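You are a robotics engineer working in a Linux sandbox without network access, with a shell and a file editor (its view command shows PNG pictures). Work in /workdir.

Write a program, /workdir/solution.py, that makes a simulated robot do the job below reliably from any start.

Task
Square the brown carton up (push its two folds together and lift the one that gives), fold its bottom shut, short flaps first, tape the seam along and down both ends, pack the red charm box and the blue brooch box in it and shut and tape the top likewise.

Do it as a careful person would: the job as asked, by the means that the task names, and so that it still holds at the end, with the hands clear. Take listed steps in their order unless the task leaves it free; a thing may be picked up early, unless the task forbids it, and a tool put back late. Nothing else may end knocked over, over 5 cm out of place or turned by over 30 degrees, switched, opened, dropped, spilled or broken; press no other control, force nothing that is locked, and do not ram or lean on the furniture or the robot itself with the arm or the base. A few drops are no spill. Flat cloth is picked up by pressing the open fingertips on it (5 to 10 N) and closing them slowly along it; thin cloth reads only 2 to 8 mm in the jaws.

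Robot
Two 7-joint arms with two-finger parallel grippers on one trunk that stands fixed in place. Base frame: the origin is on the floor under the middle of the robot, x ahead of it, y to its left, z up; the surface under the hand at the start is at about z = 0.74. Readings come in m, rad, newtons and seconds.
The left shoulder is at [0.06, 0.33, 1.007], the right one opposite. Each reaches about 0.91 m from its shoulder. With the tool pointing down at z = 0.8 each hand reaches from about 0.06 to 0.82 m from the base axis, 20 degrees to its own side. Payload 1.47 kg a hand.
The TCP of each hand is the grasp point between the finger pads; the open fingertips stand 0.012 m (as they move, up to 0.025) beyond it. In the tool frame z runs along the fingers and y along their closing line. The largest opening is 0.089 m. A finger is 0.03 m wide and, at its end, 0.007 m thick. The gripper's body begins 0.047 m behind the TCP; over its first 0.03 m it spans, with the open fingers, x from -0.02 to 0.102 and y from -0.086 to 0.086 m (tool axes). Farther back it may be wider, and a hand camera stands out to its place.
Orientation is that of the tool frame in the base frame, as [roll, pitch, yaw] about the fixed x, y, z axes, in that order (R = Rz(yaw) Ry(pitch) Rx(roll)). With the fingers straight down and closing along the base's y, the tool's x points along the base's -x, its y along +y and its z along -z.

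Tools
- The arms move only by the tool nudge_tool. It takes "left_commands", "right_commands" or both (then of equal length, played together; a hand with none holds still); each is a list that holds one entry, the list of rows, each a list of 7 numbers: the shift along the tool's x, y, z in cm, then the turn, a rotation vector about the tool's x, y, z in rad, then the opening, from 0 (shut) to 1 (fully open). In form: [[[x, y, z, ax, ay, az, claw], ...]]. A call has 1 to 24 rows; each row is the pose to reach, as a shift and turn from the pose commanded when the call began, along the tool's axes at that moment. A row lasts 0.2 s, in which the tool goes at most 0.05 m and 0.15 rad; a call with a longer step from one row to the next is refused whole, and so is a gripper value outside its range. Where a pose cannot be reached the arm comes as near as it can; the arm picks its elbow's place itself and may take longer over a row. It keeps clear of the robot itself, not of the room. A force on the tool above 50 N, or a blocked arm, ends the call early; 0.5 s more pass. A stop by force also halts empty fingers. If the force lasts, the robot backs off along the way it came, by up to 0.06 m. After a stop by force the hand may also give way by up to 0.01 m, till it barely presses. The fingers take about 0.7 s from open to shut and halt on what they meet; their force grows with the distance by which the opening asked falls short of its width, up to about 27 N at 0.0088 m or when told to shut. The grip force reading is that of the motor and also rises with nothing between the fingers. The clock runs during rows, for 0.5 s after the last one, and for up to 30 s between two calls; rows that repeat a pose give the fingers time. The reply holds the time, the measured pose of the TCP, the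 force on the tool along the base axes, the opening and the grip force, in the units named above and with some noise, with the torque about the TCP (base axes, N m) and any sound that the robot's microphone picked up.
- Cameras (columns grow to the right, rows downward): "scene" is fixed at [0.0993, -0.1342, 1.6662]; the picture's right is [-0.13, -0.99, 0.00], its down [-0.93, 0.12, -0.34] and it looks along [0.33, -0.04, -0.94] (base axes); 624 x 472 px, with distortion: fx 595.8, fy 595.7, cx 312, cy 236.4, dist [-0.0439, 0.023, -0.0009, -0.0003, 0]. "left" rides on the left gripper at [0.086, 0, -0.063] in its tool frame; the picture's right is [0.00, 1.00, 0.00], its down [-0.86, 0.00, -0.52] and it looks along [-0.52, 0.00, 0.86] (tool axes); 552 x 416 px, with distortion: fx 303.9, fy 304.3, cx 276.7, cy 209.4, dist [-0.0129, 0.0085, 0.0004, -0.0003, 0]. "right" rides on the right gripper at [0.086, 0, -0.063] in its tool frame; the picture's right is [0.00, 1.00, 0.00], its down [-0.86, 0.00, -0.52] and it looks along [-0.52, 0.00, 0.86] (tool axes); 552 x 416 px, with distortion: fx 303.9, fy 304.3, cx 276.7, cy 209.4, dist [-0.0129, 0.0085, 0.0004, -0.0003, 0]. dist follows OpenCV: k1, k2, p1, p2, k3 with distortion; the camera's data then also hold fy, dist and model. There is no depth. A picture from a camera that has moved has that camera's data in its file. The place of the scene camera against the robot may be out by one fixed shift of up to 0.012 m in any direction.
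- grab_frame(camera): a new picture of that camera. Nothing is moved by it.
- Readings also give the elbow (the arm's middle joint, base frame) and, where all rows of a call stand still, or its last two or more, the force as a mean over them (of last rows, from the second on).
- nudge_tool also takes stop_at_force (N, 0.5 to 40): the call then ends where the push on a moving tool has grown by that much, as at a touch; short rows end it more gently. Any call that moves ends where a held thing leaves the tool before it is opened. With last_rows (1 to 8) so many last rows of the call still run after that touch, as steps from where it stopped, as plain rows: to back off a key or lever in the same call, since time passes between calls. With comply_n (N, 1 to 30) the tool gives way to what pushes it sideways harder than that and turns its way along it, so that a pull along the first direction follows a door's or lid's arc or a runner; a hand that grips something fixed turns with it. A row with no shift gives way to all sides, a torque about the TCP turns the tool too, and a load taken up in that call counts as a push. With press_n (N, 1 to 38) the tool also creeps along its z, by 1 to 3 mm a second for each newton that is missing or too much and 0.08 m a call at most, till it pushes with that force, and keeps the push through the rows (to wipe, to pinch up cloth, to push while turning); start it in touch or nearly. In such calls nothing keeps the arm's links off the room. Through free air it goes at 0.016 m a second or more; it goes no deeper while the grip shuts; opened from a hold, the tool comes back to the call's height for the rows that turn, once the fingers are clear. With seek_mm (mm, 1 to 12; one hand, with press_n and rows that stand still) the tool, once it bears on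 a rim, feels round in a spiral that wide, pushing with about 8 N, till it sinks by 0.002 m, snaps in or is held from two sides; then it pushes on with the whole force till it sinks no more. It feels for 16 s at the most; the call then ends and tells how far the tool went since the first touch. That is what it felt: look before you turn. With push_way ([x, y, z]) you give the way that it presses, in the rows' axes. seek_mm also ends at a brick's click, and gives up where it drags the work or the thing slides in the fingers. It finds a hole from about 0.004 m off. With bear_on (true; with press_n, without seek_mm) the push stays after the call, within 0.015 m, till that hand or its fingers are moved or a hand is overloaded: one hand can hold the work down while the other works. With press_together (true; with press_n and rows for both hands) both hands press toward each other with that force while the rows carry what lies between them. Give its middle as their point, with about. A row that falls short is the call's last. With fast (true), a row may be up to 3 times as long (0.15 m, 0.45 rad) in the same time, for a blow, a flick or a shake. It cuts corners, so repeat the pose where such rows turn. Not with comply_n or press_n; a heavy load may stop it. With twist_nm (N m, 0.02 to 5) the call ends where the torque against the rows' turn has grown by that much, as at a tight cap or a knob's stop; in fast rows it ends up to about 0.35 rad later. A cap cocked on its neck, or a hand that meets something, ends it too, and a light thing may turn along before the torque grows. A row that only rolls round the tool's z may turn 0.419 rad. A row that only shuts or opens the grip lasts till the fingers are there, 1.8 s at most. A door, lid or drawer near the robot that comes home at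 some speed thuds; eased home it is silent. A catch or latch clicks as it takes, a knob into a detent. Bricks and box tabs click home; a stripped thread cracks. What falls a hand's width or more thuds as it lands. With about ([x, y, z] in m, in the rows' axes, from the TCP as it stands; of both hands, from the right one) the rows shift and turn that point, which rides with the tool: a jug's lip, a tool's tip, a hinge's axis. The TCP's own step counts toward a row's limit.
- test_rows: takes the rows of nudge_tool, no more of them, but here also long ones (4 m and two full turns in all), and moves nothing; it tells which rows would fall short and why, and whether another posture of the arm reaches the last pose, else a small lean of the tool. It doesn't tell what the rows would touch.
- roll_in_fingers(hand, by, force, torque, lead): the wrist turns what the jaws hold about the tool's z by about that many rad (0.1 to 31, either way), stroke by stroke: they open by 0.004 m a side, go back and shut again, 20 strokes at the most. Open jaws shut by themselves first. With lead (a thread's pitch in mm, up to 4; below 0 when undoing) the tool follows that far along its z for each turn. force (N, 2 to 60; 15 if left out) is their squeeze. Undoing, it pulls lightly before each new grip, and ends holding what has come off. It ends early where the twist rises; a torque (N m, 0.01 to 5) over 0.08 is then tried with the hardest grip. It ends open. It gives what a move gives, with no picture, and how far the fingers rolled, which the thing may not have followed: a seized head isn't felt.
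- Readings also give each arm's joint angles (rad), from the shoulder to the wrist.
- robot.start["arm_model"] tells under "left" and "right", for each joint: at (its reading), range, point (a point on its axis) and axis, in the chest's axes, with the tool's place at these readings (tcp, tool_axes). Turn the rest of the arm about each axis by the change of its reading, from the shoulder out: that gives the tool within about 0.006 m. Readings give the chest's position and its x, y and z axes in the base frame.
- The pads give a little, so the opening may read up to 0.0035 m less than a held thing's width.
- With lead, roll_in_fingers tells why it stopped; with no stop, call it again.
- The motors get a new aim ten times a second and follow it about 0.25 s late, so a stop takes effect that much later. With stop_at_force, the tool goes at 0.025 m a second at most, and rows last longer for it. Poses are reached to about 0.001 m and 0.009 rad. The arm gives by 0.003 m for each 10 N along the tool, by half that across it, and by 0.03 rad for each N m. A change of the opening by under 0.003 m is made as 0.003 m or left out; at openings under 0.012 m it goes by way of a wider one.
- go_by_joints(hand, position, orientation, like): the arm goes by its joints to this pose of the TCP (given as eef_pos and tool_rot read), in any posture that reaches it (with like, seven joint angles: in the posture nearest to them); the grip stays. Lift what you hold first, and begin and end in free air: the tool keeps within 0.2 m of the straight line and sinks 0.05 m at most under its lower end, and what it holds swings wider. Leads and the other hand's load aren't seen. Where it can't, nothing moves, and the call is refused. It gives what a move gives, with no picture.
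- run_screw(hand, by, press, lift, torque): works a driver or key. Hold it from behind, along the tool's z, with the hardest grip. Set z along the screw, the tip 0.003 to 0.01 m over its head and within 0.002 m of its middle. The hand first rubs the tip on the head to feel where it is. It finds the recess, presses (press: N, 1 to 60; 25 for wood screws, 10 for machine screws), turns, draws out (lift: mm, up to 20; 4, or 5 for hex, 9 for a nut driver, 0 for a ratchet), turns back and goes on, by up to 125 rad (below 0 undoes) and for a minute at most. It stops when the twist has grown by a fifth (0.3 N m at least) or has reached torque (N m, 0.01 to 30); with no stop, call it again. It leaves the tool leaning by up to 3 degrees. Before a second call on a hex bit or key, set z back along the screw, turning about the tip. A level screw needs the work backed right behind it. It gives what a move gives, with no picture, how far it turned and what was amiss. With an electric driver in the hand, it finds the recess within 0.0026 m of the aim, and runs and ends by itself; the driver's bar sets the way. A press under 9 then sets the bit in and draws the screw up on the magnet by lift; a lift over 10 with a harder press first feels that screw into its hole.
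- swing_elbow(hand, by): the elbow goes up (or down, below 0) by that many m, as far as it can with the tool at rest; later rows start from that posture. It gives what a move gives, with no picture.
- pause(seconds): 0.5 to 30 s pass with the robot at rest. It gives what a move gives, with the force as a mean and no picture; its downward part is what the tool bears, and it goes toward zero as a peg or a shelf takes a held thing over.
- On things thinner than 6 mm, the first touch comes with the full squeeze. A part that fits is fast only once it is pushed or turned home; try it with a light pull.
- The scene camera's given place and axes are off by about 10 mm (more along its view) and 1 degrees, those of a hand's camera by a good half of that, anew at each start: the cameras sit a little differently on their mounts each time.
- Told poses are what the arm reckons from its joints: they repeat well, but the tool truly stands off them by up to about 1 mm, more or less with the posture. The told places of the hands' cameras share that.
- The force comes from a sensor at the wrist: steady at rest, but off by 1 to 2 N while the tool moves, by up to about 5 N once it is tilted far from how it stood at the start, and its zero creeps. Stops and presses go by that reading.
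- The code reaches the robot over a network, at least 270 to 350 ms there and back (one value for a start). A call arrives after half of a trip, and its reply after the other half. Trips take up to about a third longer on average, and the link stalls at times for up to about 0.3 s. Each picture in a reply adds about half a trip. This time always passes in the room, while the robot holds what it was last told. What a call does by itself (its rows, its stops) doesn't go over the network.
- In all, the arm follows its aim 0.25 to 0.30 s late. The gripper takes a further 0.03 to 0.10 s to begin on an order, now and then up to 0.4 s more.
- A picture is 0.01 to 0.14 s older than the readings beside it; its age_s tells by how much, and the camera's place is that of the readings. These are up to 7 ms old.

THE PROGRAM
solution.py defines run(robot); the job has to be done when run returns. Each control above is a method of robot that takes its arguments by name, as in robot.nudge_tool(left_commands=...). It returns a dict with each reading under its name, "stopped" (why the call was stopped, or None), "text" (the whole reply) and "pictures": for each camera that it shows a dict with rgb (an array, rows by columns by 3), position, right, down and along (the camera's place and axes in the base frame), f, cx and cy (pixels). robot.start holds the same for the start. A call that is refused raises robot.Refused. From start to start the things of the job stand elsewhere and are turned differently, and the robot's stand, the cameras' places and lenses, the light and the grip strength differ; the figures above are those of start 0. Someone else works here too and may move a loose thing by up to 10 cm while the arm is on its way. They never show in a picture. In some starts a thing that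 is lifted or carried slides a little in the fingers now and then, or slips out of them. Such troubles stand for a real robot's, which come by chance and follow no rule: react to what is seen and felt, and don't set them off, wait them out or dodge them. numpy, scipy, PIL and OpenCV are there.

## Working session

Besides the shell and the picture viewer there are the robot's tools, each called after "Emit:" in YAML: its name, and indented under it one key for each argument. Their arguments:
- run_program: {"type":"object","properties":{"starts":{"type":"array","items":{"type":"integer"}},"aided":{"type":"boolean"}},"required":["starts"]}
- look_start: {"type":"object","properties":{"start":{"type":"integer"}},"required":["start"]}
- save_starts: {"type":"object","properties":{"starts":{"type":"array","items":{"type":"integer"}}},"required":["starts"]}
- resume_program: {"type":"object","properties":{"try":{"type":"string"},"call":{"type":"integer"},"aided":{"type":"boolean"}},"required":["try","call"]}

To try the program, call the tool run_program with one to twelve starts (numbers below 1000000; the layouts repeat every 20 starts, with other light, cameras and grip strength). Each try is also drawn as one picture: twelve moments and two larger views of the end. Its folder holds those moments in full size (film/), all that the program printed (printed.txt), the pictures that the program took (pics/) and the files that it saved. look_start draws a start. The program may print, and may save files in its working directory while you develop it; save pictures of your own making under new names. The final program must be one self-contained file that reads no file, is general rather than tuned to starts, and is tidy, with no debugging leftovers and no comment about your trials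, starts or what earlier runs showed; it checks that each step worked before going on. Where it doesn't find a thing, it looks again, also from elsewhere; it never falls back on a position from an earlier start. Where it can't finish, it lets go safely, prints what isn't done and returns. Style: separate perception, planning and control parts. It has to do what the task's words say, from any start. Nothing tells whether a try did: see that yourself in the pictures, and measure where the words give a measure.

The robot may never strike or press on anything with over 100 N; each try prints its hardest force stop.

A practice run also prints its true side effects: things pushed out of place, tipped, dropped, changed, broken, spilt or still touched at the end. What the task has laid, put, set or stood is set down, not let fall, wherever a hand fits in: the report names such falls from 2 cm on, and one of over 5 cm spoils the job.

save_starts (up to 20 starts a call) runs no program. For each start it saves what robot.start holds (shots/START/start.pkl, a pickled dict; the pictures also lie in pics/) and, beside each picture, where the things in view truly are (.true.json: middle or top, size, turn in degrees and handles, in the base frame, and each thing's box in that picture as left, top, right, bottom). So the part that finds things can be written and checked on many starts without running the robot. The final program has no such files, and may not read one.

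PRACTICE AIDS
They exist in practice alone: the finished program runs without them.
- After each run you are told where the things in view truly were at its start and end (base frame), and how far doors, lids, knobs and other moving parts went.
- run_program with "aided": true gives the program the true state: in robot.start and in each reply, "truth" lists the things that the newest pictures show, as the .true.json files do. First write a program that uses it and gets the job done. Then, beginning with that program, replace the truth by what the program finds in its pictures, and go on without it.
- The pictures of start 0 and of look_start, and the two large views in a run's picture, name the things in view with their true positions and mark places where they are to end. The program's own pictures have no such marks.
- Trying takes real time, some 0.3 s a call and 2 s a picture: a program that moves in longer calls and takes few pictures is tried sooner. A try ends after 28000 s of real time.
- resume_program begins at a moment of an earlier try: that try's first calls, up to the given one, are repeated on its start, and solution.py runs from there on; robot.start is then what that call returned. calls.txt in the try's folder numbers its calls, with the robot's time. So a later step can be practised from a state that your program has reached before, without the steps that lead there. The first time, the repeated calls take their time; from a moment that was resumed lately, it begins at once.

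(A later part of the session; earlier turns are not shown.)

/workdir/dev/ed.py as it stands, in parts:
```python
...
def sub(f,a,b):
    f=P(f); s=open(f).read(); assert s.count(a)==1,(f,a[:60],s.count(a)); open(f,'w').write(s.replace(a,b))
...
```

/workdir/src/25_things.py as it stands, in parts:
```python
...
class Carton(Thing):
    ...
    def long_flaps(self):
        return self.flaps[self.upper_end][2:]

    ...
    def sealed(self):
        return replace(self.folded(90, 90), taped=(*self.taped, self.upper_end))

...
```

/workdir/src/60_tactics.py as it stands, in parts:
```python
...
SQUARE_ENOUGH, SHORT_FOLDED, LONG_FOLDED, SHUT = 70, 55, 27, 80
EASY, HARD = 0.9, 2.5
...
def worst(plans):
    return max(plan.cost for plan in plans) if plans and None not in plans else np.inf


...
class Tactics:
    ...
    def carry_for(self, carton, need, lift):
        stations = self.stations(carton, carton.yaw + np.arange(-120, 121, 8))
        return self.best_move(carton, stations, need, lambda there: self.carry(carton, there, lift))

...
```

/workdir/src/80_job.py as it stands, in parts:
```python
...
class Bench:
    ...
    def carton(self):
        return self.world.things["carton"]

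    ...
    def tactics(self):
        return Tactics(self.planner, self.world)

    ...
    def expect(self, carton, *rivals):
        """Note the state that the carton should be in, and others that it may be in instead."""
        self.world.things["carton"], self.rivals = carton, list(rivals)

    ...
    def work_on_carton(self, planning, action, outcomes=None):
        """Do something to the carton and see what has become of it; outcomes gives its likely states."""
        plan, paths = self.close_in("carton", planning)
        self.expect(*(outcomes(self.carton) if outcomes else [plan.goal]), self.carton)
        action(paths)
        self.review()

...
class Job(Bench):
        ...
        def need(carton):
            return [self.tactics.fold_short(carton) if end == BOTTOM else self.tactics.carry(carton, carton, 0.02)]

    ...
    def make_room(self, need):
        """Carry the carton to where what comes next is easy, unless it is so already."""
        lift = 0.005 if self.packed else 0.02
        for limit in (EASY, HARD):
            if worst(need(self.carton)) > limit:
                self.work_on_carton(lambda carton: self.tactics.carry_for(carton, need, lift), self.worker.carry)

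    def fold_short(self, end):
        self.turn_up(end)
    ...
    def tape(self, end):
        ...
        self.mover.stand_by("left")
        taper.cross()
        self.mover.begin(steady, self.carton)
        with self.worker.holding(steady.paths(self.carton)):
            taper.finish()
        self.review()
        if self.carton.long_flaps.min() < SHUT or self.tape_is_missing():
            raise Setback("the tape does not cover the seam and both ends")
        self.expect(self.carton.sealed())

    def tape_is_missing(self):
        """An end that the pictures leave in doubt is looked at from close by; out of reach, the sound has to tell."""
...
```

```bash
cd /workdir && cat src/55_skills.py; cat dev/harness.py dev/mk.py
```

```text
# ======================================================================================
# Planning: skills
#
# A skill gives one hand's path as named stages, each a list of poses; the first pose hovers clear
# of the work. In skills for two hands, role is 1 or -1 and tells which side of the carton is whose.
# ======================================================================================

HOVER = 0.10
OVERFOLD = 136
GUN_GRASP = Pose(vec(-0.205, 0.033, 0.0), frame(leaning(X, 45), X))


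def located(origin, **stages):
    return {name: [origin.carry(pose) for pose in poses] for name, poses in stages.items()}


def level_frame(thing, z, role=1):
    return Pose(at_height(thing.pose.p, z), turn(UP, thing.yaw + (role < 0) * 180))


def glide(start, goal, t):
    """A level frame part of the way between two things' places; it turns by the shorter way."""
    return Pose(at_height(start.pose.p * (1 - t) + goal.pose.p * t, TABLE),
                turn(UP, start.yaw + t * wrap(goal.yaw - start.yaw)))


def dragging(start, goal, role, spot, lean, roll):
    """Press a fingertip on the flat carton and slide it."""
    spot = role * vec(*spot, 0.0)
    touch = touching(spot + UP * 3 * BOARD, UP, frame(leaning(-unit(spot), lean), turn(UP, roll) @ spot))
    first, last = glide(start, goal, 0), glide(start, goal, 1)
    return {**located(first, hover=[touch.shifted(UP * HOVER)], near=[touch.shifted(UP * 0.012)], touch=[touch]),
            "slide": [glide(start, goal, t).carry(touch) for t in np.linspace(0, 1, 7)[1:]],
            **located(last, leave=[touch.shifted(UP * HOVER)])}


def fold_stop(skew, press, camera):
    """A shut finger that backs the fold which stays on the table."""
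    lean = np.interp(skew, (45, 90), (0, 36))
    edge = vec(press - HALF_LENGTH - np.interp(skew, (30, 90), (0, BOARD)), 0, 0.0015 + 2 * FINGER_THICKNESS * sin(lean))
    return tip_at(edge - (X * cos(lean) + UP * sin(lean)) * FINGER_THICKNESS, frame(leaning(X, lean), Y * camera))


def fold_lifter(skew, press, camera):
    """Jaws that lift the other fold with one pad, and open wide to sit astride it."""
    grip = np.interp(skew, (30, 75), (0.5, 1.0))
    wall, span = X * cos(skew) + UP * sin(skew), grip * JAW_SPAN
    fold = vec(HALF_LENGTH, 0, BOARD) + 2 * HALF_WIDTH * wall
    if skew >= 85:
        lean = (180 - skew) / 2
        pad = fold + BOARD * (UP + X * (1 + cos(skew)) / sin(skew)) - wall * (span * sin(lean) / sin(skew) + press)
    else:
        lean, depth = np.interp(skew, (10, 60, 85), (20, 40, 47)), np.interp(skew, (2, 10, 45, 75), (-4, 0, 15, 36))
        slope = max(skew, 90 - lean)
        pad = fold + BOARD * np.cross(Y, wall) - depth / 1000 * (X * cos(slope) + UP * sin(slope)) - X * press
    return tip_at(pad + (UP * sin(lean) - X * cos(lean)) * span / 2, frame(leaning(-X, lean), Y * camera), grip)


def squaring(carton, role, camera):
    """Push the folds together while one is lifted, then fold past square, for the card springs back."""
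    origin = level_frame(carton, TABLE).carry(Pose(-X * HALF_WIDTH * cos(carton.skew), np.eye(3)))
    hand = partial(fold_lifter if role > 0 else fold_stop, camera=camera)
    steps = ((2, 0.004), (8, 0.012), (12, 0.016), (20, 0.011), (30, 0.004)), ((45, 0.002), (60, 0.001), (75, 0.001))
    ready = hand(np.clip(carton.skew, 2, 80), -0.008)
    near = ready.shifted(-ready.R[:, 2] * np.interp(carton.skew, (2, 30), (0.02, 0.05)))
    pop, rise = ([hand(skew, press) for skew, press in part if skew > carton.skew - 3] for part in steps)
    if role > 0:
        rise.append(hand(90, -0.013))
        pin, clear = [hand(92, 0.0035)] * 3, [hand(92, 0.0035)] * 2
        overfold = [hand(skew, 0.0035) for skew in np.linspace(99, OVERFOLD, 7)]
        back = [hand(skew, 0.0) for skew in np.linspace(OVERFOLD, 86, 6)[1:]]
        leave = [back[-1].shifted((X + UP) * d) for d in (0.008, 0.085)]
    else:
        rise.append(hand(90, 0.0))
        pin, clear = rise[-1:] * 3, [rise[-1].shifted(by) for by in ((UP - X) * 0.03, vec(-0.13, 0, 0.17))]
        overfold, back, leave = clear[-1:] * 7, clear[-1:] * 5, clear[-1:] * 2
    return located(origin, hover=[near.shifted(UP * 0.08)], near=[near], down=[ready], pop=pop or [ready], rise=rise,
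                   overfold=pin + clear + overfold, back=back, leave=leave)


def quarter_turn(carton, axis, sense, spot, swing):
    """The carton along a quarter turn about its own x or y, on the way to a spot and swung about the upright."""
    def at(t):
        tipped = carton.tipped(carton.pose.R[:, axis], 90 * sense * t)
        return tipped.moved(*(spot - tipped.pose.p)[:2] * t, swing * t)
    return [carton] + [at(t) for t in np.linspace(0, 1, 9)]


def tipping(course, axis, sense, role, cone, bias, grip=0.6):
    """Pinch opposite walls between the hands' fingertips, turn the carton just clear of the table and set it down."""
    start, end = course[0].pose, course[-1].pose
    pivot, half = start.R[:, axis], (HALF_LENGTH, HALF_WIDTH)[axis] + BOARD
    inward = -role * pivot
    R = frame(inward * cos(cone) - turn(pivot, bias - 45 * sense) @ UP * sin(cone), -inward)
    touch = start.inverse().carry(touching(start.p - inward * half, -inward, R, grip))

    def hand(pose, press, lift=0.0):
        return pose.carry(touch.shifted(inward @ start.R * press)).shifted(UP * lift)

    return {"hover": [hand(start, -0.03, HOVER)], "near": [hand(start, -0.015)], "pinch": [hand(start, 0.004)],
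            "turn": [hand(carton.pose, 0.004, 0.014) for carton in course[1:]], "down": [hand(end, 0.004)],
            "release": [hand(end, -0.02)], "leave": [hand(end, -0.05, HOVER + 0.03)]}


def carrying(start, goal, lift, role, camera):
    """Take the carton by a standing long flap and move it."""
    flap_top = start.pose.p[2] - TABLE + LONG_HINGE + FLAP
    hold = tip_at(vec(0, role * (HALF_WIDTH + BOARD / 2), flap_top - 0.045), frame(-UP, X * camera))
    above, around = hold.shifted(UP * 0.085).gripping(0.5), hold.gripping(0.5)
    return {**located(glide(start, goal, 0), hover=[above], near=[around]),
            "carry": [glide(start, goal, t).carry(hold.shifted(UP * lift)) for t in np.linspace(0, 1, 7)],
            **located(glide(start, goal, 1), down=[hold], release=[around], leave=[above])}


def flap_push(hinge, angle, radius, lean):
    """The shut hand against a flap at an angle; the hinge's middle is given from the carton's."""
    outward = unit(at_height(hinge, 0))
    along, face = UP * cos(angle) - outward * sin(angle), UP * sin(angle) + outward * cos(angle)
    return touching(hinge + along * radius + face * BOARD, face, frame(leaning(-outward, lean), outward))


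def short_folding(carton, deepest, role):
    """Push the short flaps in, further than they are to stay; the hands' pushes cancel, so the carton stays put."""
    def push(angle):
        return flap_push(vec(HALF_LENGTH, 0, SHORT_HINGE), angle, 0.058, 15)

    return located(level_frame(carton, carton.pose.p[2], role), hover=[push(-22).shifted(UP * 0.07)], near=[push(-22)],
                   fold=[push(a) for a in np.linspace(-5, deepest, 11)], back=[push(a) for a in np.linspace(117, 45, 5)],
                   leave=[push(45).shifted(vec(0.06, 0, 0.09))])


def long_folding(carton, first, role, lean=37):
    """Fold the long flaps in, one after the other.

    Raised short flaps would jam them, so the second hand's open jaws hold those down till the first flap does.
    A push from the side would tip the carton over, so the fingers' ends bear down on the flap's edge.
    """
    hinge, R = vec(0, HALF_WIDTH, LONG_HINGE), frame(leaning(-Y, lean), Y)

    def push(angle):
        if angle > 90 - lean:
            return flap_push(hinge, angle, 0.056, lean)
        edge = hinge + turn(X, angle) @ vec(0, BOARD, FLAP)
        return tip_at(edge + R @ vec(np.interp(angle, (0, 50), (-0.002, 0.012)), 0, 0.004), R)

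    ready, fold = push(0).shifted(-R[:, 2] * 0.015), [push(a) for a in np.linspace(0, 100, 9)]
    if role == first:
        stages = dict(hover=[ready.shifted(UP * 0.04)], near=[ready], hold=[ready], first=fold,
                      cross=fold[-1:] * 3, second=fold[-1:] * 9)
    else:
        hold = tip_at(vec(0, 0.031, SHORT_HINGE + BOARD - 0.018), frame(-UP, Y), 1.0)
        stages = dict(hover=[hold.shifted(UP * 0.13)], near=[hold.shifted(UP * 0.06)], hold=[hold], first=[hold] * 9,
                      cross=[hold.shifted(UP * 0.13), ready.shifted(UP * 0.03), ready], second=fold)
    return located(level_frame(carton, carton.pose.p[2], role), **stages,
                   back=[flap_push(hinge, a, 0.056, lean) for a in np.linspace(83, 15, 5)],
                   leave=[flap_push(hinge, 15, 0.056, lean).shifted(vec(0, 0.04, 0.07))])


def shutting(carton, direction, camera, lean, twist):
    """Press both long flaps shut ahead of the tape gun, a finger on each."""
    R = frame(leaning(heading(twist), lean), heading(twist) * camera)
    spot = X * 0.065 + heading(twist) * FINGER_HALF_WIDTH * np.sign(lean)
    steps = ((0.055, 1.0), (0.04, 0.85), (0.03, 0.75), (0.02, 0.62), (0.01, 0.55), (0.003, 0.52), (-0.006, 0.52))
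    press = [touching(spot + UP * z, UP, R, min(1.0, grip / cos(twist) + abs(twist) / 250)) for z, grip in steps]
    return located(level_frame(carton, carton.lid_height, direction), hover=[press[0].shifted(UP * 0.05)], press=press)


def steadying(carton, direction, camera, lean, toward):
    """Press on the taped part of the lid, behind the tape gun, so that the carton does not slide."""
    touch = touching(X * -0.06, UP, frame(leaning(heading(toward), lean), heading(toward) * camera))
    return located(level_frame(carton, carton.lid_height, direction),
                   hover=[touch.shifted(UP * 0.07)], press=[touch.shifted(-UP * 0.003)])


def taping(carton, grasp, direction):
    """Roll the gun up one end, along the seam and down the other end, and tilt its blade through the tape."""
    def gun(along, height, tilt):
        nose = leaning(-X, tilt)
        return Pose(vec(along, 0, height), np.column_stack([nose, np.cross(Y, nose), Y])).carry(grasp)

    wall, lid, tails = HALF_LENGTH + BOARD + ROLLER, ROLLER - 0.005, (-0.014, -0.031, -0.05)
    return located(
        level_frame(carton, carton.lid_height, direction),
        hover=[gun(-wall - 0.03, 0.0, 5)],
        near=[gun(-wall - 0.012, tails[-1], 5)],
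        climb=[gun(0.012 - wall, height, 5) for height in reversed(tails)],
        onto=[gun(0.007 - wall, 0.004, 5), gun(-0.104, lid + 0.003, 5)],
        start=[gun(-0.095, lid, 5), gun(-0.05, lid, 5)],
        along=[gun(0.0, lid, 15), gun(0.045, lid - 0.001, 32), gun(0.088, lid - 0.003, 50)],
        corner=[gun(wall - 0.008, lid + 0.001, 50), gun(wall + 0.001, 0.002, 50), gun(wall + 0.005, -0.006, 50),
                gun(wall + 0.005, tails[0], 50)],
        down=[gun(wall - 0.008, height, 50) for height in tails],
        cut=[gun(wall - 0.007, tails[-1], 41), gun(wall - 0.004, tails[-1], 35)],
        leave=[gun(wall + 0.025, tails[-1] + 0.005, 35), gun(wall + 0.03, 0.06, 35)])


def gun_taking(gun):
    """Take the gun by its handle. Its nose would droop, but the tilted hand's palm props its tail."""
    around = GUN_GRASP.gripping(0.55)
    return located(gun.pose, hover=[around.shifted(vec(0.01, 0, 0.085))], near=[around],
                   lift=[GUN_GRASP.shifted(UP * 0.03), GUN_GRASP.shifted(vec(0.04, 0, 0.09))])


def righting_course(gun, goal):
    """A fallen gun on its way to a goal: if it stands it is tilted over there, else it is hung up by its tail."""
    if gun.upper_side:
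        angles, trail = (0, 15, 30, 45, 65, 88), -0.15 * gun.pose.R[:2, 0]
        rise = [gun.tilted(Y, by * gun.upper_side).moved(*trail * (1 - cos(by)), 0) for by in angles]
        fall = [goal.tilted(Y, by) for by in angles]
    else:
        rise, fall = [gun], [goal.tilted(X, by * np.sign(gun.pose.R[2, 1])) for by in (35, 52, 70, 88)]
    across = [Gun(rise[-1].pose.toward(fall[-1].pose, t).shifted(UP * 0.03)) for t in np.linspace(0, 1, 6)]
    return rise + across + fall[::-1]


def righting(course, camera):
    """Lead a fallen gun along its course: by the roll, or by the tail, where it swings in the jaws by its weight."""
    def by_tail(pose):
        nose, across, _ = pose.R.T
        down = leaning(unit(at_height(nose, 0)), np.interp(-nose[2], sin(vec(0, 45, 65, 85)), (0, 35, 35, 0)))
        return Pose(pose.points(vec(-0.276, 0.033, 0)), frame(down, np.cross(across, UP) * camera))

    def by_roll(pose):
        up = Y * np.sign(course[0].pose.R[2, 1])
        return pose.carry(Pose(ROLL_CENTRE + up * 0.03, frame(-up, X * camera)))

    hand, grip = (by_tail, 0.55) if course[0].upper_side else (by_roll, 1.0)
    first, *holds, last = (hand(gun.pose) for gun in course)
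    around, free = first.gripping(grip), last.gripping(grip)
    return dict(hover=[around.shifted(-around.R[:, 2] * 0.085)], near=[around],
                carry=[hold.shifted(UP * 0.003) for hold in holds], down=[last], release=[free],
                leave=[free.shifted(-free.R[:, 2] * 0.085)])


def putting_back(thing, grasp, open_grip):
    """Set a thing down where it is to lie, and let go of it."""
    free = grasp.gripping(open_grip)
    return located(thing.pose, hover=[grasp.shifted(vec(0.02, 0, 0.09))], near=[grasp.shifted(UP * 0.02)], down=[grasp],
                   release=[free], leave=[free.shifted(vec(0.01, 0, 0.085))])


class Berth(NamedTuple):
    """A box's place in the carton, and how the hand holds it so as to fit in there too."""
    along: float
    across: float
    yaw: float
    roll: float
    pitch: float
    offset: float


BERTHS = {"red": Berth(0.036, -0.010, 39, -8, -24, 0.027), "blue": Berth(-0.047, 0.018, 33, 12, 7, -0.019)}


def box_grasp(box):
    berth, grip = BERTHS[box.colour], 2 * box.half[1] / JAW_SPAN
    R = turn(Y, berth.pitch) @ np.diag([1.0, -1.0, -1.0])
    return tip_at(vec(berth.offset, 0, box.half[2] - 0.014), R, grip).gripping(grip - 0.004 / JAW_SPAN)


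def box_taking(box, end):
    hold = box_grasp(box)
    around = hold.gripping(1.0)
    return located(level_frame(box, box.pose.p[2], end), hover=[around.shifted(UP * 0.08)], near=[around],
                   lift=[hold.shifted(UP * 0.02), hold.shifted(UP * 0.09)])


def packing(carton, box, grasp, end, mirror):
    """Lower a box to its berth, or to the berth's mirror image, and let go of it."""
    berth = BERTHS[box.colour]
    R = turn(UP, berth.yaw * mirror) @ turn(X, berth.roll * mirror)
    hold = Pose(vec(berth.along, berth.across * mirror, np.abs(R[2]) @ box.half), R).carry(grasp)
    free = hold.gripping((2 * box.half[1] + 0.006) / JAW_SPAN)
    return located(level_frame(carton, carton.floor_height, end), hover=[hold.shifted(UP * 0.195)], near=[hold.shifted(UP * 0.016)],
                   down=[hold], release=[free], leave=[free.shifted(UP * 0.195)])


# ---------------- dev harness ----------------
import pickle,base64,io,time,traceback,zlib
np.set_printoptions(precision=3,suppress=True,linewidth=200)
G_=globals()
class Pk_(pickle.Pickler):
    def persistent_id(s,o):
        n=getattr(o,'__name__',None)
        return n if isinstance(n,str) and callable(o) and G_.get(n) is o and getattr(o,'__module__','')==G_['Pose'].__module__ else None
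class Un_(pickle.Unpickler):
    def persistent_load(s,n): return Held_ if n=='Held' else G_[n]
class Held_(tuple):
    def __new__(c,*a): return Held(*a[:2],a[2] if len(a)>2 else 0.55 if a[0].name=="tape gun" else 1.0)
def dumps_(o): b=io.BytesIO(); Pk_(b).dump(o); return b.getvalue()
def loads_(b): return Un_(io.BytesIO(b)).load()
class Proxy_:
    def __init__(s,r,n,extra): s.r=r; s.n=n; s.start={**extra,**r.start}; s.Refused=r.Refused; s.T={}; s.last=s.start; s.live={}
    def __getattr__(s,k):
        def f(**a):
            s.n+=1
            try: rep=getattr(s.r,k)(**a)
            except s.Refused as e:
                print('   #%d REFUSED'%s.n,k,str(e)[:80],*([a['hand'],vec(*s.last[a['hand']+'_joint angles']),vec(*a['like']),'other',vec(*s.last[other(a['hand'])+'_joint angles'])] if k=='go_by_joints' else [])); raise
            s.last={**s.last,**rep}
            t=rep.get('truth') or []; s.live={x['name']:x for x in (t['things'] if isinstance(t,dict) else t)}; s.T.update(s.live)
            h=[l for l in rep['text'].split('\n') if l.startswith('heard')]
            open('q.txt','a').write('%d %s %s\n'%(s.n,k,' '.join(str(x) for d in SIDES for x in [*s.last[d+'_joint angles'],*s.last[d+'_wrist_force'],s.last[d+'_opening']])))
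            odd=[l for l in rep['text'].split('\n') if l and not l.startswith(('left_','right_','clock','chest','heard','stopped','truth')) and k!='grab_frame']
            if odd: open('odd.txt','a').write('%d %s\n'%(s.n,' | '.join(odd)[:400]))
            if rep['stopped'] or (h and set(h[0][6:].replace(',','').split())-{'rip'}): print('   #%d %s'%(s.n,k),(rep['stopped'] or '')[:70],*h)
            return rep
        return f
def angles_(T):
    g=lambda n:'%.0f'%T['brown carton '+n]['now'] if 'brown carton '+n in T else '?'
    fl=[','.join(g('%s %s flap'%(w,e)) for w in ('left','right','front','back')).replace('-0','0') for e in ('bottom','top')]
    c=T.get('brown carton',{'centre':[0,0]})['centre']
    return 'sk%s %s @%.0f,%.0f'%(g('left wall'),' '.join(e+f for e,f in zip('BT',fl) if set(f)-set('01,?')),c[0]*1000,c[1]*1000)
def err_(th,T):
    n={'carton':'brown carton','red box':'red charm box','blue box':'blue brooch box','tape gun':'red tape gun'}[th.name]
    if n not in T: return '?'
    c=vec(*T[n]['centre'])
    if th.name=='carton':
        w=th.panels()[[6,9]].mean(1); p=w[norm(w-c).argmin()]; dy=wrap(th.yaw-T[n]['yaw'],90)
    elif th.name=='tape gun': p=th.pose.points(vec(-0.1415,0.0505,0)); dy=wrap(th.yaw-T[n]['yaw'])
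    else: p=th.pose.p; dy=wrap(th.yaw-T[n]['yaw']+90,180)
    return '%.0f,%.0f,%.0f/%.1f'%(*(p-c)*1000,dy)
def desc_(c): return '%.0f,%.0f,%.0f sk%.0f %s'%(*c.pose.p[:2]*1000,c.yaw,c.skew,','.join('%.0f'%a for a in c.flaps[c.upper_end]) if c.upper_end else '')
def save_(job,k):
    if not job.world: return
    s=dict(k=k,clock=job.hands.reading['clock'],n=job.hands.robot.n,job={a:getattr(job,a) for a in vars(job) if a not in('hands','planner','eyes','mover','worker','views','approach')},
           hands={a:getattr(job.hands,a) for a in('aim','load')},eyes={a:getattr(job.eyes,a) for a in('mounts','greys')},
           mover={a:getattr(job.mover,a) for a in('allowed','standing_by')},random=job.planner.random,
           extra={a:job.hands.robot.start[a] for a in('arm_model','chest position','chest axes')})
    open('state_%02d.pkl'%k,'wb').write(dumps_(s))
def spy_(job,R):
    view0=job.hands.view; log=[]
    def view(camera,pic):
        hulls=[job.hands.arms[s].hull(job.hands.joints(s),hand_spheres(job.hands.pose(s).grip)) for s in SIDES]
        d={**pic,'rgb':cv2.imencode('.png',np.asarray(pic['rgb'],np.uint8))[1]}
        rec=dict(n=R.n,camera=camera,pic=d,spheres=np.concatenate([np.c_[c,r] for c,r in hulls]),T=dict(R.live),world=job.world,held=job.held,tools={s:job.hands.pose(s) for s in SIDES},mounts=job.eyes.mounts,greys=job.eyes.greys)
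        open('v%04d.pkl'%R.n,'wb').write(dumps_(rec)); return view0(camera,pic)
    job.hands.view=view
    def wrapg(name,fmt):
        f=G_[name]
        def g(*a,**k):
            r=f(*a,**k); m=fmt(r,*a,**k)
            if m: print('   #%d'%R.n,m)
            return r
        G_[name]=g
    def seen(r,*a,**k):
        if __import__('sys')._getframe(2).f_code.co_name=='close_in': return 'last %s s%.2f d%.0f'%(r.thing.name,r.support,r.thing.distance(a[2][0])*1000)
        if r.thing.name=='carton': return 'see %s s%.2f err %s | %s'%(desc_(r.thing),r.support,err_(r.thing,R.T),angles_(R.T) if R.T else '')
        if r.support<ENOUGH_SUPPORT[r.thing.name]+0.1 or r.thing.distance(a[2][0])>0.006: return 'see %s s%.2f err %s up %s at %s %.0f'%(r.thing.name,r.support,err_(r.thing,R.T),r.thing.pose.R[2].round(1),r.thing.pose.p[:2],r.thing.yaw)
    wrapg('follow_up',seen)
    wrapg('tape_shown',lambda r,v,c,e=0:'tape %d %s'%(e,''.join({True:'y',False:'N',None:'?'}[x] for x in r)))
    wrapg('refine_held',lambda r,v,th,pinch:'held %s s%.2f d %s %s err %s'%(th.name,r.support,(th.pose.inverse().carry(r.thing.pose).p*1000).round(0),np.degrees(to_rotvec(th.pose.R.T@r.thing.pose.R)).round(1),err_(r.thing,R.T)))
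    ap=job.approach
    def approach(name,planning):
        t0=time.time(); plan,paths=ap(name,planning); th=job.world.things[name]
        print('   #%d at %s cost %.2f %s err %s %s'%(R.n,name,plan.cost,{s[0]:t.choice for s,t in plan.tracks.items() if len(str(t.choice))<50},err_(th,R.T),'-> '+desc_(plan.goal) if plan.goal else '')); return plan,paths
    job.approach=approach
    be=job.hands.bear
    def bear(ways,force,unloaded,give):
        n=R.n; p={s:job.hands.aim[s].p for s in ways}; r=be(ways,force,unloaded,give); s=list(ways)[0]
        print('     #%d bear %s %.1f/%.1f in %d by %.0f o%.1f %s'%(R.n,s[0],r,force,R.n-n,(job.hands.aim[s].p-p[s])@ways[s]*1000,job.hands.opening(s)*1000,'rip%d'%job.hands.heard.count('rip') if s in job.held else '')); return r
    job.hands.bear=bear
    if VERB_:
        pl=job.worker.play
        def play(paths,*st,**k):
            if len(st)>1 and any(x+'*' in VERB_ for x in st):
                for x in st: play(paths,x,**k)
                return
            if st[0]+'*' in VERB_:
                for i in range(len(next(iter(paths.values()))[st[0]])): play({s:{st[0]+'.':[p[st[0]][i]]} for s,p in paths.items()},st[0]+'.',**k)
                return
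            try: return pl(paths,*st,**k)
            finally:
                H=job.hands
                if st[-1] in VERB_ or st[-1][-1]==".": print('     #%d %s'%(R.n,st[-1]),*('%s F%s e%s o%.1f'%(s[0],H.force(s).round(1),((H.pose(s).p-H.aim[s].p)*1000).round(0),H.opening(s)*1000) for s in paths),angles_(R.T) if R.T else '')
        job.worker.play=play
def run(robot):
    import builtins
    def print_(*a):
        with open('log.txt','a') as f: builtins.print(*a,file=f)
        if str(a[0])[:4] in('Coul','Not ','FAIL','end '): builtins.print(' '.join(map(str,a))[:600 if a[0][:4]=='FAIL' else 130])
    G_['print']=print_
    S=min((loads_(zlib.decompress(base64.b64decode(s))) for s in STATE_),key=lambda S:abs(S.get('clock',0)-robot.start['clock'])) if STATE_ else None
    R=Proxy_(robot,S['n'] if S else 0,S['extra'] if S else {}); job=Job(R); k0=0
    if S:
        k0=S['k']; vars(job).update(S['job']); vars(job.hands).update(S['hands']); vars(job.eyes).update(S['eyes']); vars(job.mover).update(S['mover']); job.planner.random=S['random']; job.adopt(job.world)
        if S['job'].get('gun_home'): job.homes['tape gun']=S['job']['gun_home']
    spy_(job,R); t0=time.time()
    if 'PRE_' in G_: PRE_(job,R)
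    if 'EXP_' in G_: return EXP_(job,R)
    for k,(name,step) in enumerate(job.steps()):
        if k<k0: continue
        if k: save_(job,k)
        if k>=END_: break
        print('[%d] %s #%d t=%.0f real %.0f cpu %.0f'%(k,name,R.n,job.hands.reading['clock'],time.time()-t0,time.process_time()))
        try:
            if hasattr(job,'attempt') and RETRY_:
                if not job.attempt(name,step): job.give_up(); break
            else: step()
        except Exception as e:
            print('FAIL #%d'%R.n,repr(e) if isinstance(e,Setback) else traceback.format_exc()[-900:]); break
    else: save_(job,17)
    print('end #%d t=%.0f real %.0f'%(R.n,job.hands.reading['clock'],time.time()-t0))
# usage: mk.py [from=run:k] [end=k] [verb=a,b] [exp=file] [retry=1]
import sys,glob,base64,zlib,pickletools
a=dict(x.split('=') for x in sys.argv[1:]); st=''
src=''.join(open(f).read() for f in sorted(glob.glob('/workdir/src/[1-8]*.py')))+open('/workdir/dev/harness.py').read()
if 'from' in a:
    g={'__name__':'__main__'}; exec(src,g); st=[]
    for f in a['from'].split(','):
        r,k=f.split(':'); d=sorted(glob.glob('/workdir/runs/%s*'%r))[0]; b=open(glob.glob(d+'/**/state_%02d.pkl'%int(k),recursive=True)[0],'rb').read(); st.append(base64.b64encode(zlib.compress(b)).decode())
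        print('resume',d.split('/')[-1],'call',g['loads_'](b)['n'])
src+='STATE_=%r\nEND_=%s\nVERB_=%r\nRETRY_=%s\n'%(st,a.get('end',99),a['verb'].split(',') if 'verb' in a else [],a.get('retry',0))
if 'exp' in a: src+=open(a['exp']).read()
open('/workdir/solution.py','w').write(src); compile(src,'s','exec')
```

```bash
sleep 90; cd /workdir; tail -n 12 /tmp/dry_a.txt /tmp/dry_b.txt
```

```text
==> /tmp/dry_a.txt <==
  File "<string>", line 2643, in do
  File "<string>", line 2626, in attempt
TypeError: Dry.tape() takes 1 positional argument but 2 were given

7 n149 23s drag squa tipp shor carr long gun_ Traceback (most recent call last):
  File "/workdir/dev/dry.py", line 59, in <module>
    try: j.do()
         ~~~~^^
  File "<string>", line 2643, in do
  File "<string>", line 2626, in attempt
TypeError: Dry.tape() takes 1 positional argument but 2 were given


==> /tmp/dry_b.txt <==
  File "<string>", line 2643, in do
  File "<string>", line 2626, in attempt
TypeError: Dry.tape() takes 1 positional argument but 2 were given

13 n154 27s drag squa tipp 1.2 shor carr long gun_ 1.3 Traceback (most recent call last):
  File "/workdir/dev/dry.py", line 59, in <module>
    try: j.do()
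         ~~~~^^
  File "<string>", line 2643, in do
  File "<string>", line 2626, in attempt
TypeError: Dry.tape() takes 1 positional argument but 2 were given
```

```bash
cd /workdir; cat dev/dry.py; cat src/60_tactics.py
```

```text
# kinematic dry run of the real Job: python3 dev/dry.py <starts>  (start>=100: layout s%20 jittered)
exec(open('/workdir/dev/wl.py').read())
import traceback
V=os.environ.get('V')
class Kin:
    class Refused(Exception): pass
    def __init__(s,k):
        s.start=start(k%20); s.h=Hands(Fake(s.start)); s.q={d:s.h.joints(d) for d in SIDES}; s.cmd={d:s.h.pose(d) for d in SIDES}; s.n=0; s.gap=(1,0)
    def rep(s):
        s.n+=1; r=dict(text='heard: rip, snap',stopped=None)
        for d in SIDES:
            p=s.h.arms[d].pose(s.q[d]); r.update({d+'_eef_pos':p.p,d+'_tool_rot':Rotation.from_matrix(p.R).as_euler('xyz'),d+'_joint angles':s.q[d],d+'_opening':s.cmd[d].grip*JAW_SPAN})
        return r
    def pause(s,**k): return s.rep()
    def go_by_joints(s,hand,like,**k): s.q[hand]=vec(*like); s.cmd[hand]=s.h.arms[hand].pose(s.q[hand],s.cmd[hand].grip); return s.rep()
    def nudge_tool(s,**k):
        for d in SIDES:
            c=s.cmd[d]
            for r in k.get(d+'_commands',[[]])[0]:
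                p=c.carry(Pose(vec(*r[:3])/100,Rotation.from_rotvec(r[3:6]).as_matrix(),r[6])); s.q[d],_=s.h.arms[d].solve(p.p,p.R,s.q[d],3); s.cmd[d]=p
        return s.rep()
rng=np.random.default_rng(0)
def refine(views,thing): return Sighting(thing,1.0)
def tape_shown(*a): return [None]
def follow_up(views,world,guesses,anywhere=False):
    g=guesses[0]; return Sighting(g.moved(*rng.normal(size=3)*(0.003,0.003,1.0)) if len(guesses)>1 else g,1.0)
Hands.bear=lambda s,w,f,*a:f
Hands.holds=lambda s,d:bool(len(s.load[d])) or sys._getframe(1).f_code.co_name!='withdraw'
Eyes.look=lambda s,*c:[]
def grasp_(self,paths,width): pass
Worker.grasp=grasp_
def jitter(k):
    r=np.random.default_rng(k); W,_=world(k%20)
    if k<100: return W
    for n in list(W.things):
        for _ in range(200):
            t=W.things[n].moved(*r.normal(size=3)*{'carton':(0.02,0.03,25),'tape gun':(0.02,0.015,6)}.get(n,(0.04,0.04,60)))
            c=np.concatenate([b.corners() for b in t.blocks()]); c=np.concatenate([(c[:,None]*a+c*(1-a)).reshape(-1,3) for a in (0,.17,.33,.5)])
            if W.room(c,n)>0.006 and W.table.inset(c).min()>(-0.02 if n=='carton' else 0.015): W.things[n]=t; break
    return W
class Dry(Job):
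    def survey(s): list(s.tour()); s.adopt(jitter(s.k))
    def present_grasp(s,d): return s.held[d].grasp
    def is_inside(s,b): return True
    def approach(s,name,planning):
        plan,paths=super().approach(name,planning); f=getattr(plan.skill(s.world.things[name]),'func').__name__
        s.log.append('%s%s'%(f[:4],'' if plan.cost<1 else ' %.1f'%plan.cost)); 
        if V: print(s.log[-1],plan.goal and (plan.goal.pose.p,plan.goal.yaw),'%.0f'%(time.time()-t0),flush=True)
        return plan,paths
    def tape_is_missing(s):
        pc=s.mover.point_camera; n=[]
        def f(side,eye,t,*a): r=pc(side,eye,t,*a); n.append('y' if r else '.'); return r
        s.mover.point_camera=f; r=super().tape_is_missing(); del s.mover.point_camera; s.log.append(''.join(n)); return r
    def tape(s): s.log.append('TAPE %.1f'%worst(s.tactics.tape(s.carton))); super().tape()
if __name__=='__main__':
  for k in map(int,sys.argv[1:]):
    R=Kin(k); j=Dry(R); j.k=k; j.log=[]; t0=time.time(); pr=print
    def print(*a,**kw): pr(*a,**kw) if V else j.log.append('<'+' '.join(map(str,a))[:110]+'>')
    try: j.do()
    except Exception: j.log.append(traceback.format_exc()[-700:])
    print=pr; print(k,'n%d %.0fs'%(R.n,time.time()-t0),*j.log,flush=True)
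# ======================================================================================
# Planning: who does what, and where the carton is to stand for it
# ======================================================================================

SHORT_FOLD = 135
SHORT_REST, LONG_REST = 70, 48
SQUARE_ENOUGH, SHORT_FOLDED, LONG_FOLDED, SHUT = 70, 55, 27, 80
EASY, HARD = 0.9, 2.5
STATIONS = 600
BOTH_WAYS, EITHER = (1, -1), ((1,), (-1,))
PINCHES = tuple(itertools.product((45, 55), (-20, 0, 20)))


class Plan(NamedTuple):
    """skill gives the skill for the thing as it is seen last; tracks tells each hand's part in it."""
    skill: Callable
    tracks: dict
    goal: Thing = None

    @property
    def cost(self):
        return max(track.cost for track in self.tracks.values())

    def paths(self, thing):
        skill = self.skill(thing)
        return {side: skill(*track.choice) for side, track in self.tracks.items()}


def worst(plans):
    return max(plan.cost for plan in plans) if plans and None not in plans else np.inf


def cheapest(plans):
    return min(filter(None, plans), key=lambda plan: plan.cost, default=None)


def gun_load(grasp):
    return np.c_[grasp.inverse().points(Gun.SPHERES[:, :3]), Gun.SPHERES[:, 3]]


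def box_load(box, grasp):
    centres = np.linspace(-1, 1, 4)[:, None] * X * (box.half[0] - box.half[1] / 2)
    return np.c_[grasp.inverse().points(centres), np.full(4, norm(box.half[1:]))]


class Tactics:
    """Each method returns None where there is no way."""

    def __init__(self, planner, world):
        self.planner, self.world = planner, world

    def two_handed(self, carton, skill, variants, goal=None):
        work = carton.blocks() + (goal.blocks() if goal else [])
        tracks = self.planner.pair(skill(carton), list(variants), self.world.blocks("carton"), work)
        return tracks and Plan(skill, tracks, goal)

    def one_handed(self, thing, skill, choices, goal=None, sides=SIDES, **options):
        found = [Plan(skill, {side: track}, goal) for side in sides for track in self.planner.tracks(
            side, skill(thing), list(choices), self.world.blocks(thing.name), thing.blocks(), **options)[:1]]
        return cheapest(found)

    def passes(self, course, margin=0.008):
        """Whether a thing keeps clear of everything on a course, or at least comes no nearer."""
        room = self.world.room(np.array([thing.skin() for thing in course]), course[0].name)
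        return room.min() > min(margin, room[0] - 0.002)

    def slides(self, start, goal):
        level = glide(start, goal, 0).inverse()
        return [replace(start, pose=glide(start, goal, t).carry(level.carry(start.pose))) for t in np.linspace(0, 1, 7)]

    def drag(self, carton, goal):
        if not self.passes(self.slides(carton, goal)):
            return None
        spots = ((0.15, 0.0), (0.14, 0.095), (0.14, -0.095))
        plans = [self.two_handed(carton, lambda seen: partial(dragging, seen, goal),
                                 itertools.product([spot], (0, 20), (0, 90, -90)), goal) for spot in spots]
        return cheapest(plans)

    def square(self, carton):
        if self.world.room(carton.opened(OVERFOLD).skin(), "carton") < 0.008:
            return None
        return self.two_handed(carton, lambda seen: partial(squaring, seen), EITHER)

    def tip(self, carton, axis, sense, goal):
        swing = wrap(bearing(goal.pose.R[:, axis]) - bearing(carton.pose.R[:, axis]))
        course = partial(quarter_turn, axis=axis, sense=sense, spot=goal.pose.p, swing=swing)
        if abs(swing) > 80 or not self.passes(course(carton)):
            return None
        return self.two_handed(carton, lambda seen: partial(tipping, course(seen), axis, sense), PINCHES, goal)

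    def carry(self, carton, goal, lift):
        """By a long flap while they stand, else between both hands."""
        if carton.long_flaps.max() > LONG_FOLDED:
            return cheapest(self.tip(carton, axis, 0, goal) for axis in (0, 1))
        if not self.passes(self.slides(carton, goal)):
            return None
        return self.one_handed(carton, lambda seen: partial(carrying, seen, goal, lift),
                               list(itertools.product(BOTH_WAYS, BOTH_WAYS)), goal)

    def fold_short(self, carton, deepest=SHORT_FOLD):
        return self.two_handed(carton, lambda seen: partial(short_folding, seen, deepest), [()])

    def fold_long(self, carton):
        lead = np.diff(carton.long_flaps)[0] * carton.upper_end
        return cheapest(self.two_handed(carton, lambda seen, first=first: partial(long_folding, seen, first), [()])
                        for first in BOTH_WAYS if first * lead > -20)

    def tape(self, carton, grasp=GUN_GRASP):
        """The gun's plan, and those of the hand that holds the carton ahead of the gun and behind it."""
        blocks, work = self.world.blocks("carton", "tape gun"), carton.blocks()
        helps = ((shutting, ("hover", "near", "climb", "onto", "start"), [(camera, *way) for camera in BOTH_WAYS for way in ((0, 0), (-15, 0), (15, 25), (-15, -25))]),
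                 (steadying, ("corner", "down", "cut", "leave"), list(itertools.product(BOTH_WAYS, (20, 45), (0, 70, 135)))))

        @cache
        def holds(index, direction):
            skill, _, variants = helps[index]
            return self.planner.tracks("left", partial(skill, carton), [(direction, *v) for v in variants], blocks, work)

        best = None
        for gun in self.planner.tracks("right", partial(taping, carton, grasp), EITHER, blocks, work,
                                       gun_load(grasp), seeds=24)[:14]:
            if best and gun.cost > worst(best) - 0.15:
                break
            plans = [Plan(lambda seen: partial(taping, seen, grasp), {"right": gun})]
            for index, (skill, stages, _) in enumerate(helps):
                hold = next((t for t in holds(index, *gun.choice)[:40] if gun.gap_during(stages, t) > 0.006), None)
                if hold is None:
                    break
                plans.append(Plan(partial(partial, skill), {"left": hold}))
            if len(plans) == 3 and worst(plans) < worst(best):
                best = plans
        return best

    def take_gun(self, gun):
        if gun.upper_side < 1:
            return None
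        return self.one_handed(gun, lambda seen: partial(gun_taking, seen), [()], sides=["right"], seeds=60)

    def right_gun(self, gun, home):
        """Lay a fallen gun near its home so that it can be taken, or else so that it is a step nearer to that."""
        def lay(goal):
            if self.world.table.inset(goal.skin()).min() < -0.02 or not self.passes(righting_course(gun, goal), 0.015):
                return None
            return self.one_handed(gun, lambda seen: partial(righting, righting_course(seen, goal)), EITHER, goal, seeds=16)

        shifts = sorted(itertools.product(np.linspace(-0.2, 0.08, 8), np.linspace(-0.12, 0.12, 7)), key=norm)
        goals = filter(self.take_gun, (home.moved(*shift, by) for shift in shifts for by in (0, 25, -25)))
        if gun.upper_side < 1:
            sides = home.upsets()[:2 + gun.upper_side]
            goals = itertools.chain(goals, (side.moved(*shift, by) for side in sides for shift in shifts[::2]
                                            for by in range(0, 360, 45)))
        return next(filter(None, map(lay, goals)), None)

    def put_back(self, thing, side, grasp, open_grip):
        return self.one_handed(thing, lambda seen: partial(putting_back, seen), [(grasp, open_grip)], sides=[side], seeds=60)

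    def take_box(self, box):
        return self.one_handed(box, lambda seen: partial(box_taking, seen), EITHER, seeds=8)

    def pack(self, carton, box, grasp, side, ways):
        return self.one_handed(carton, lambda seen: partial(packing, seen, box, grasp), ways, sides=[side], seeds=8)

    def out_of_the_way(self, box, side):
        """The box at a place further from the middle of the table, where a hand can put it and take it again."""
        def remoteness(there):
            return there.blocks()[0].distance(self.world.middle)

        def free(there):
            corners = there.blocks()[0].corners()
            rim = (corners[:, None] + corners).reshape(-1, 3) / 2
            return table.inset(corners).min() > 0.015 and self.world.room(rim, box.name) > 0.035

        table = self.world.table
        spots = table.pose.points(level_grid(np.arange(0.06, 0.45, 0.03), np.arange(0.05, table.width, 0.02), 0.0))
        places = [box.placed(spot, bearing(table.pose.R[:, 0]) + by) for spot in spots.reshape(-1, 3) for by in (0, 180)]
        places = sorted((there for there in places if remoteness(there) > remoteness(box) + 0.03), key=remoteness)
        return next((there for there in filter(free, reversed(places))
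                     if worst([self.put_back(there, side, box_grasp(box), 1.0), self.take_box(there)]) < EASY), None)

    def given(self, thing):
        return Tactics(self.planner, self.world.having(thing))

    def for_taping(self, carton):
        """All that shutting and taping the carton takes where it stands."""
        plans = self.tape(carton.folded(90, LONG_REST))
        return plans and [*plans, self.fold_long(carton), self.given(carton).take_gun(self.world.things["tape gun"])]

    def for_packing(self, carton):
        """All that packing the carton and folding its short flaps takes where it stands; the boxes' plans come first."""
        boxes, fold = self.world.boxes, self.fold_short(carton)
        takes = [fold and self.given(carton).take_box(box) for box in boxes]
        if None in takes:
            return None
        ways = [[self.pack(carton, box, box_grasp(box), *take.tracks, [way]) for box, take in zip(boxes, takes)]
                for way in itertools.product(BOTH_WAYS, BOTH_WAYS)]
        return [*min(ways, key=worst), *takes, fold]

    def stations(self, carton, yaws, overhang=-0.008, margin=0.02):
        """The carton at some of the places and turns where it stands on the table, clear of everything."""
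        table, level = self.world.table, level_frame(carton, 0.0)
        skin = level.inverse().points(carton.skin()[::2])
        spots = table.pose.points(level_grid(np.arange(0.08, 0.3, 0.015), np.arange(0.2, table.width - 0.2, 0.015), 0.0))
        spots, found = spots.reshape(-1, 1, 3), []
        for yaw in yaws:
            points = spots + skin @ turn(UP, yaw).T
            feet = points[:, skin[:, 2] < TABLE + 0.012]
            good = (self.world.room(points, "carton") > margin) & (table.inset(feet).min(1) > -overhang)
            found += [(spot[0], yaw) for spot in spots[good]]
        return [carton.placed(*found[index]) for index in self.planner.random.permutation(len(found))[:STATIONS]]

    def best_move(self, carton, stations, need, move, enough=8):
        """The plan that brings the carton to a station where what it needs next is easiest done.

        need gives the plans for that at a station. Stations are tried in turn, then round the best one.
        """
        rated = {}

        def rate(index):
            cost = worst(need(stations[index]))
            plan = cost < np.inf and move(stations[index])
            effort = max(plan.cost, 0.6) + carton.distance(stations[index]) if plan else np.inf
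            rated[index] = cost + 0.5 * effort, plan

        def ranked():
            return sorted((index for index in rated if rated[index][1]), key=lambda index: rated[index][0])

        def with_errors(index):
            errors = ((0.006, 0.005, 2.5), (-0.006, 0.005, -2.5), (0.0, -0.007, 0.0))
            return rated[index][0] + np.mean([min(3.0, worst(need(stations[index].moved(*e)))) for e in errors])

        for index in range(len(stations)):
            rate(index)
            if len(ranked()) >= enough:
                break
        if not ranked():
            return None
        best = stations[ranked()[0]]
        for index in sorted(set(range(len(stations))) - set(rated), key=lambda i: best.distance(stations[i]))[:2 * enough]:
            rate(index)
        return rated[min(ranked()[:4], key=with_errors)][1]

    def drag_to_square(self, carton):
        """A slide to where the flat carton can be squared up, or else to where such a slide can begin."""
        def onward(there):
            return [next(filter(None, (self.drag(there, goal) for goal in sorted(goals, key=there.distance)[:8])), None)]

        yaws = [yaw for yaw in np.r_[-130:-49:5, 50:131:5] if abs(wrap(yaw - carton.yaw)) < 125]
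        goals, slide = self.stations(carton, yaws, 0.06, 0.012), partial(self.drag, carton)
        plan = self.best_move(carton, goals, lambda there: [self.square(there)], slide, 16)
        goals = [] if plan else list(filter(self.square, goals))
        if goals:
            return self.best_move(carton, self.stations(carton, carton.yaw + np.arange(-60, 61, 10), 0.13), onward, slide)
        return plan

    def carry_for(self, carton, need, lift):
        stations = self.stations(carton, carton.yaw + np.arange(-120, 121, 8))
        return self.best_move(carton, stations, need, lambda there: self.carry(carton, there, lift))

    def tips(self, carton, end):
        """The quarter turns that bring an end nearer to being up: axis, sense and the carton after it."""
        turns = [(axis, sense, carton.tipped(carton.pose.R[:, axis], 90 * sense).settled())
                 for axis in (0, 1) for sense in BOTH_WAYS if abs(carton.pose.R[2, axis]) < 0.5]
        return [turned for turned in turns if turned[2].upper_end * end > carton.upper_end * end]

    def tip_toward(self, carton, end, need):
        """A quarter turn toward having an end up, or else a swing on the table that makes one possible."""
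        def onward(there):
            if there.upper_end == end:
                return need(there)
            return [cheapest(self.tip(there, *turned) for turned in self.tips(there, end))]

        def swings(axis):
            return np.arange(-30, 31, 10) - wrap(bearing(carton.pose.R[:, axis]) + 90, 180)

        def search(axis, sense, tipped):
            if abs(swings(axis).mean()) > 62 or not self.planner.pair(
                    partial(tipping, [carton] * 2, axis, sense), list(PINCHES), self.world.blocks("carton")):
                return None
            return self.best_move(carton, self.stations(tipped, tipped.yaw + swings(axis)), onward,
                                  partial(self.tip, carton, axis, sense), 5)

        return (cheapest(search(*turned) for turned in self.tips(carton, end))
                or cheapest(search(axis, 0, carton) for axis in {turned[0] for turned in self.tips(carton, end)}))
```

```bash
cd /workdir; cat dev/ed.py; grep -n "rips" src/*.py; sed -i 's/def tape(s): s.log.append(\(.*\)); super().tape()/def tape(s,e): s.log.append(\1); super().tape(e)/' dev/dry.py; grep -n "def tape" dev/dry.py
```

```text
import glob,os
def P(f):
    return '/workdir/'+f if os.path.exists('/workdir/'+f) else glob.glob('/workdir/src/%s*'%f)[0]
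def sub(f,a,b):
    f=P(f); s=open(f).read(); assert s.count(a)==1,(f,a[:60],s.count(a)); open(f,'w').write(s.replace(a,b))
def between(f,a,b,new):
    f=P(f); s=open(f).read(); i=s.index(a); j=s.index(b,i+1) if b else len(s); open(f,'w').write(s[:i]+new+s[j:])
src/79_taper.py:4:    rips counts that sound for each end of the carton; the gun goes toward the end that direction names.
src/79_taper.py:7:    def __init__(self, worker, path, direction, rips):
src/79_taper.py:8:        self.worker, self.hands, self.path, self.direction, self.rips = worker, worker.hands, path, direction, rips
src/79_taper.py:31:        self.rips[-self.direction] += self.roll("climb", self.onward, 5.8, 0.0018)
src/79_taper.py:43:        self.rips[self.direction] += self.roll("down", -self.onward, 5.8, 0.0012)
src/80_job.py:201:        self.berth_way, self.packed, self.rips = None, {}, Counter()
src/80_job.py:283:        taper = Taper(self.worker, taping(self.carton, grasp, direction), direction, self.rips)
src/80_job.py:309:                or any(None in shown[end] and self.rips[end] < len(shown[end]) for end in BOTH_WAYS))
24:def tape_shown(*a): return [None]
50:    def tape_is_missing(s):
54:    def tape(s,e): s.log.append('TAPE %.1f'%worst(s.tactics.tape(s.carton))); super().tape(e)
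```

```bash
cd /workdir; export OMP_NUM_THREADS=1 OPENBLAS_NUM_THREADS=1; python3 - <<'E'
exec(open('dev/ed.py').read())
sub('80','''        self.expect(self.carton.sealed())
''','''        self.expect(self.carton.sealed())
        self.rips.clear()
''')
sub('80','''        lift = 0.005 if self.packed else 0.02
        for limit in (EASY, HARD):
            if worst(need(self.carton)) > limit:
                self.work_on_carton(lambda carton: self.tactics.carry_for(carton, need, lift), self.worker.carry)
''','''        lift = 0.005 if self.packed else 0.02
        action = self.worker.tip if self.carton.long_flaps.max() > LONG_FOLDED else self.worker.carry
        for limit in (EASY, HARD):
            if worst(need(self.carton)) > limit:
                self.work_on_carton(lambda carton: self.tactics.carry_for(carton, need, lift), action)
''')
E
(python3 dev/dry.py 15 7 > /tmp/dry_a.txt 2>&1 &) ; python3 dev/dry.py 2 13 > /tmp/dry_b.txt 2>&1; sleep 15; cat /tmp/dry_a.txt /tmp/dry_b.txt; python3 dev/mk.py retry=1
```

```text
15 n445 64s drag squa tipp 1.1 shor carr long gun_ TAPE 1.5 yyy tipp tipp carr box_ pack box_ pack shor carr long gun_ TAPE 1.1 .yyy
7 n447 55s drag squa tipp shor carr long gun_ TAPE 1.4 yyy tipp tipp carr box_ pack box_ pack shor carr long gun_ TAPE 0.9 yyy
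2 n440 128s drag squa tipp 1.6 shor carr long gun_ 1.6 TAPE 1.4 yyy tipp tipp carr box_ pack box_ pack shor carr long 1.1 gun_ 1.6 TAPE 0.9 yyy
13 n453 65s drag squa tipp 1.1 shor carr long gun_ 1.3 TAPE 0.9 yyy tipp tipp carr box_ pack box_ pack shor carr long gun_ 1.3 TAPE 1.5 yyy
```

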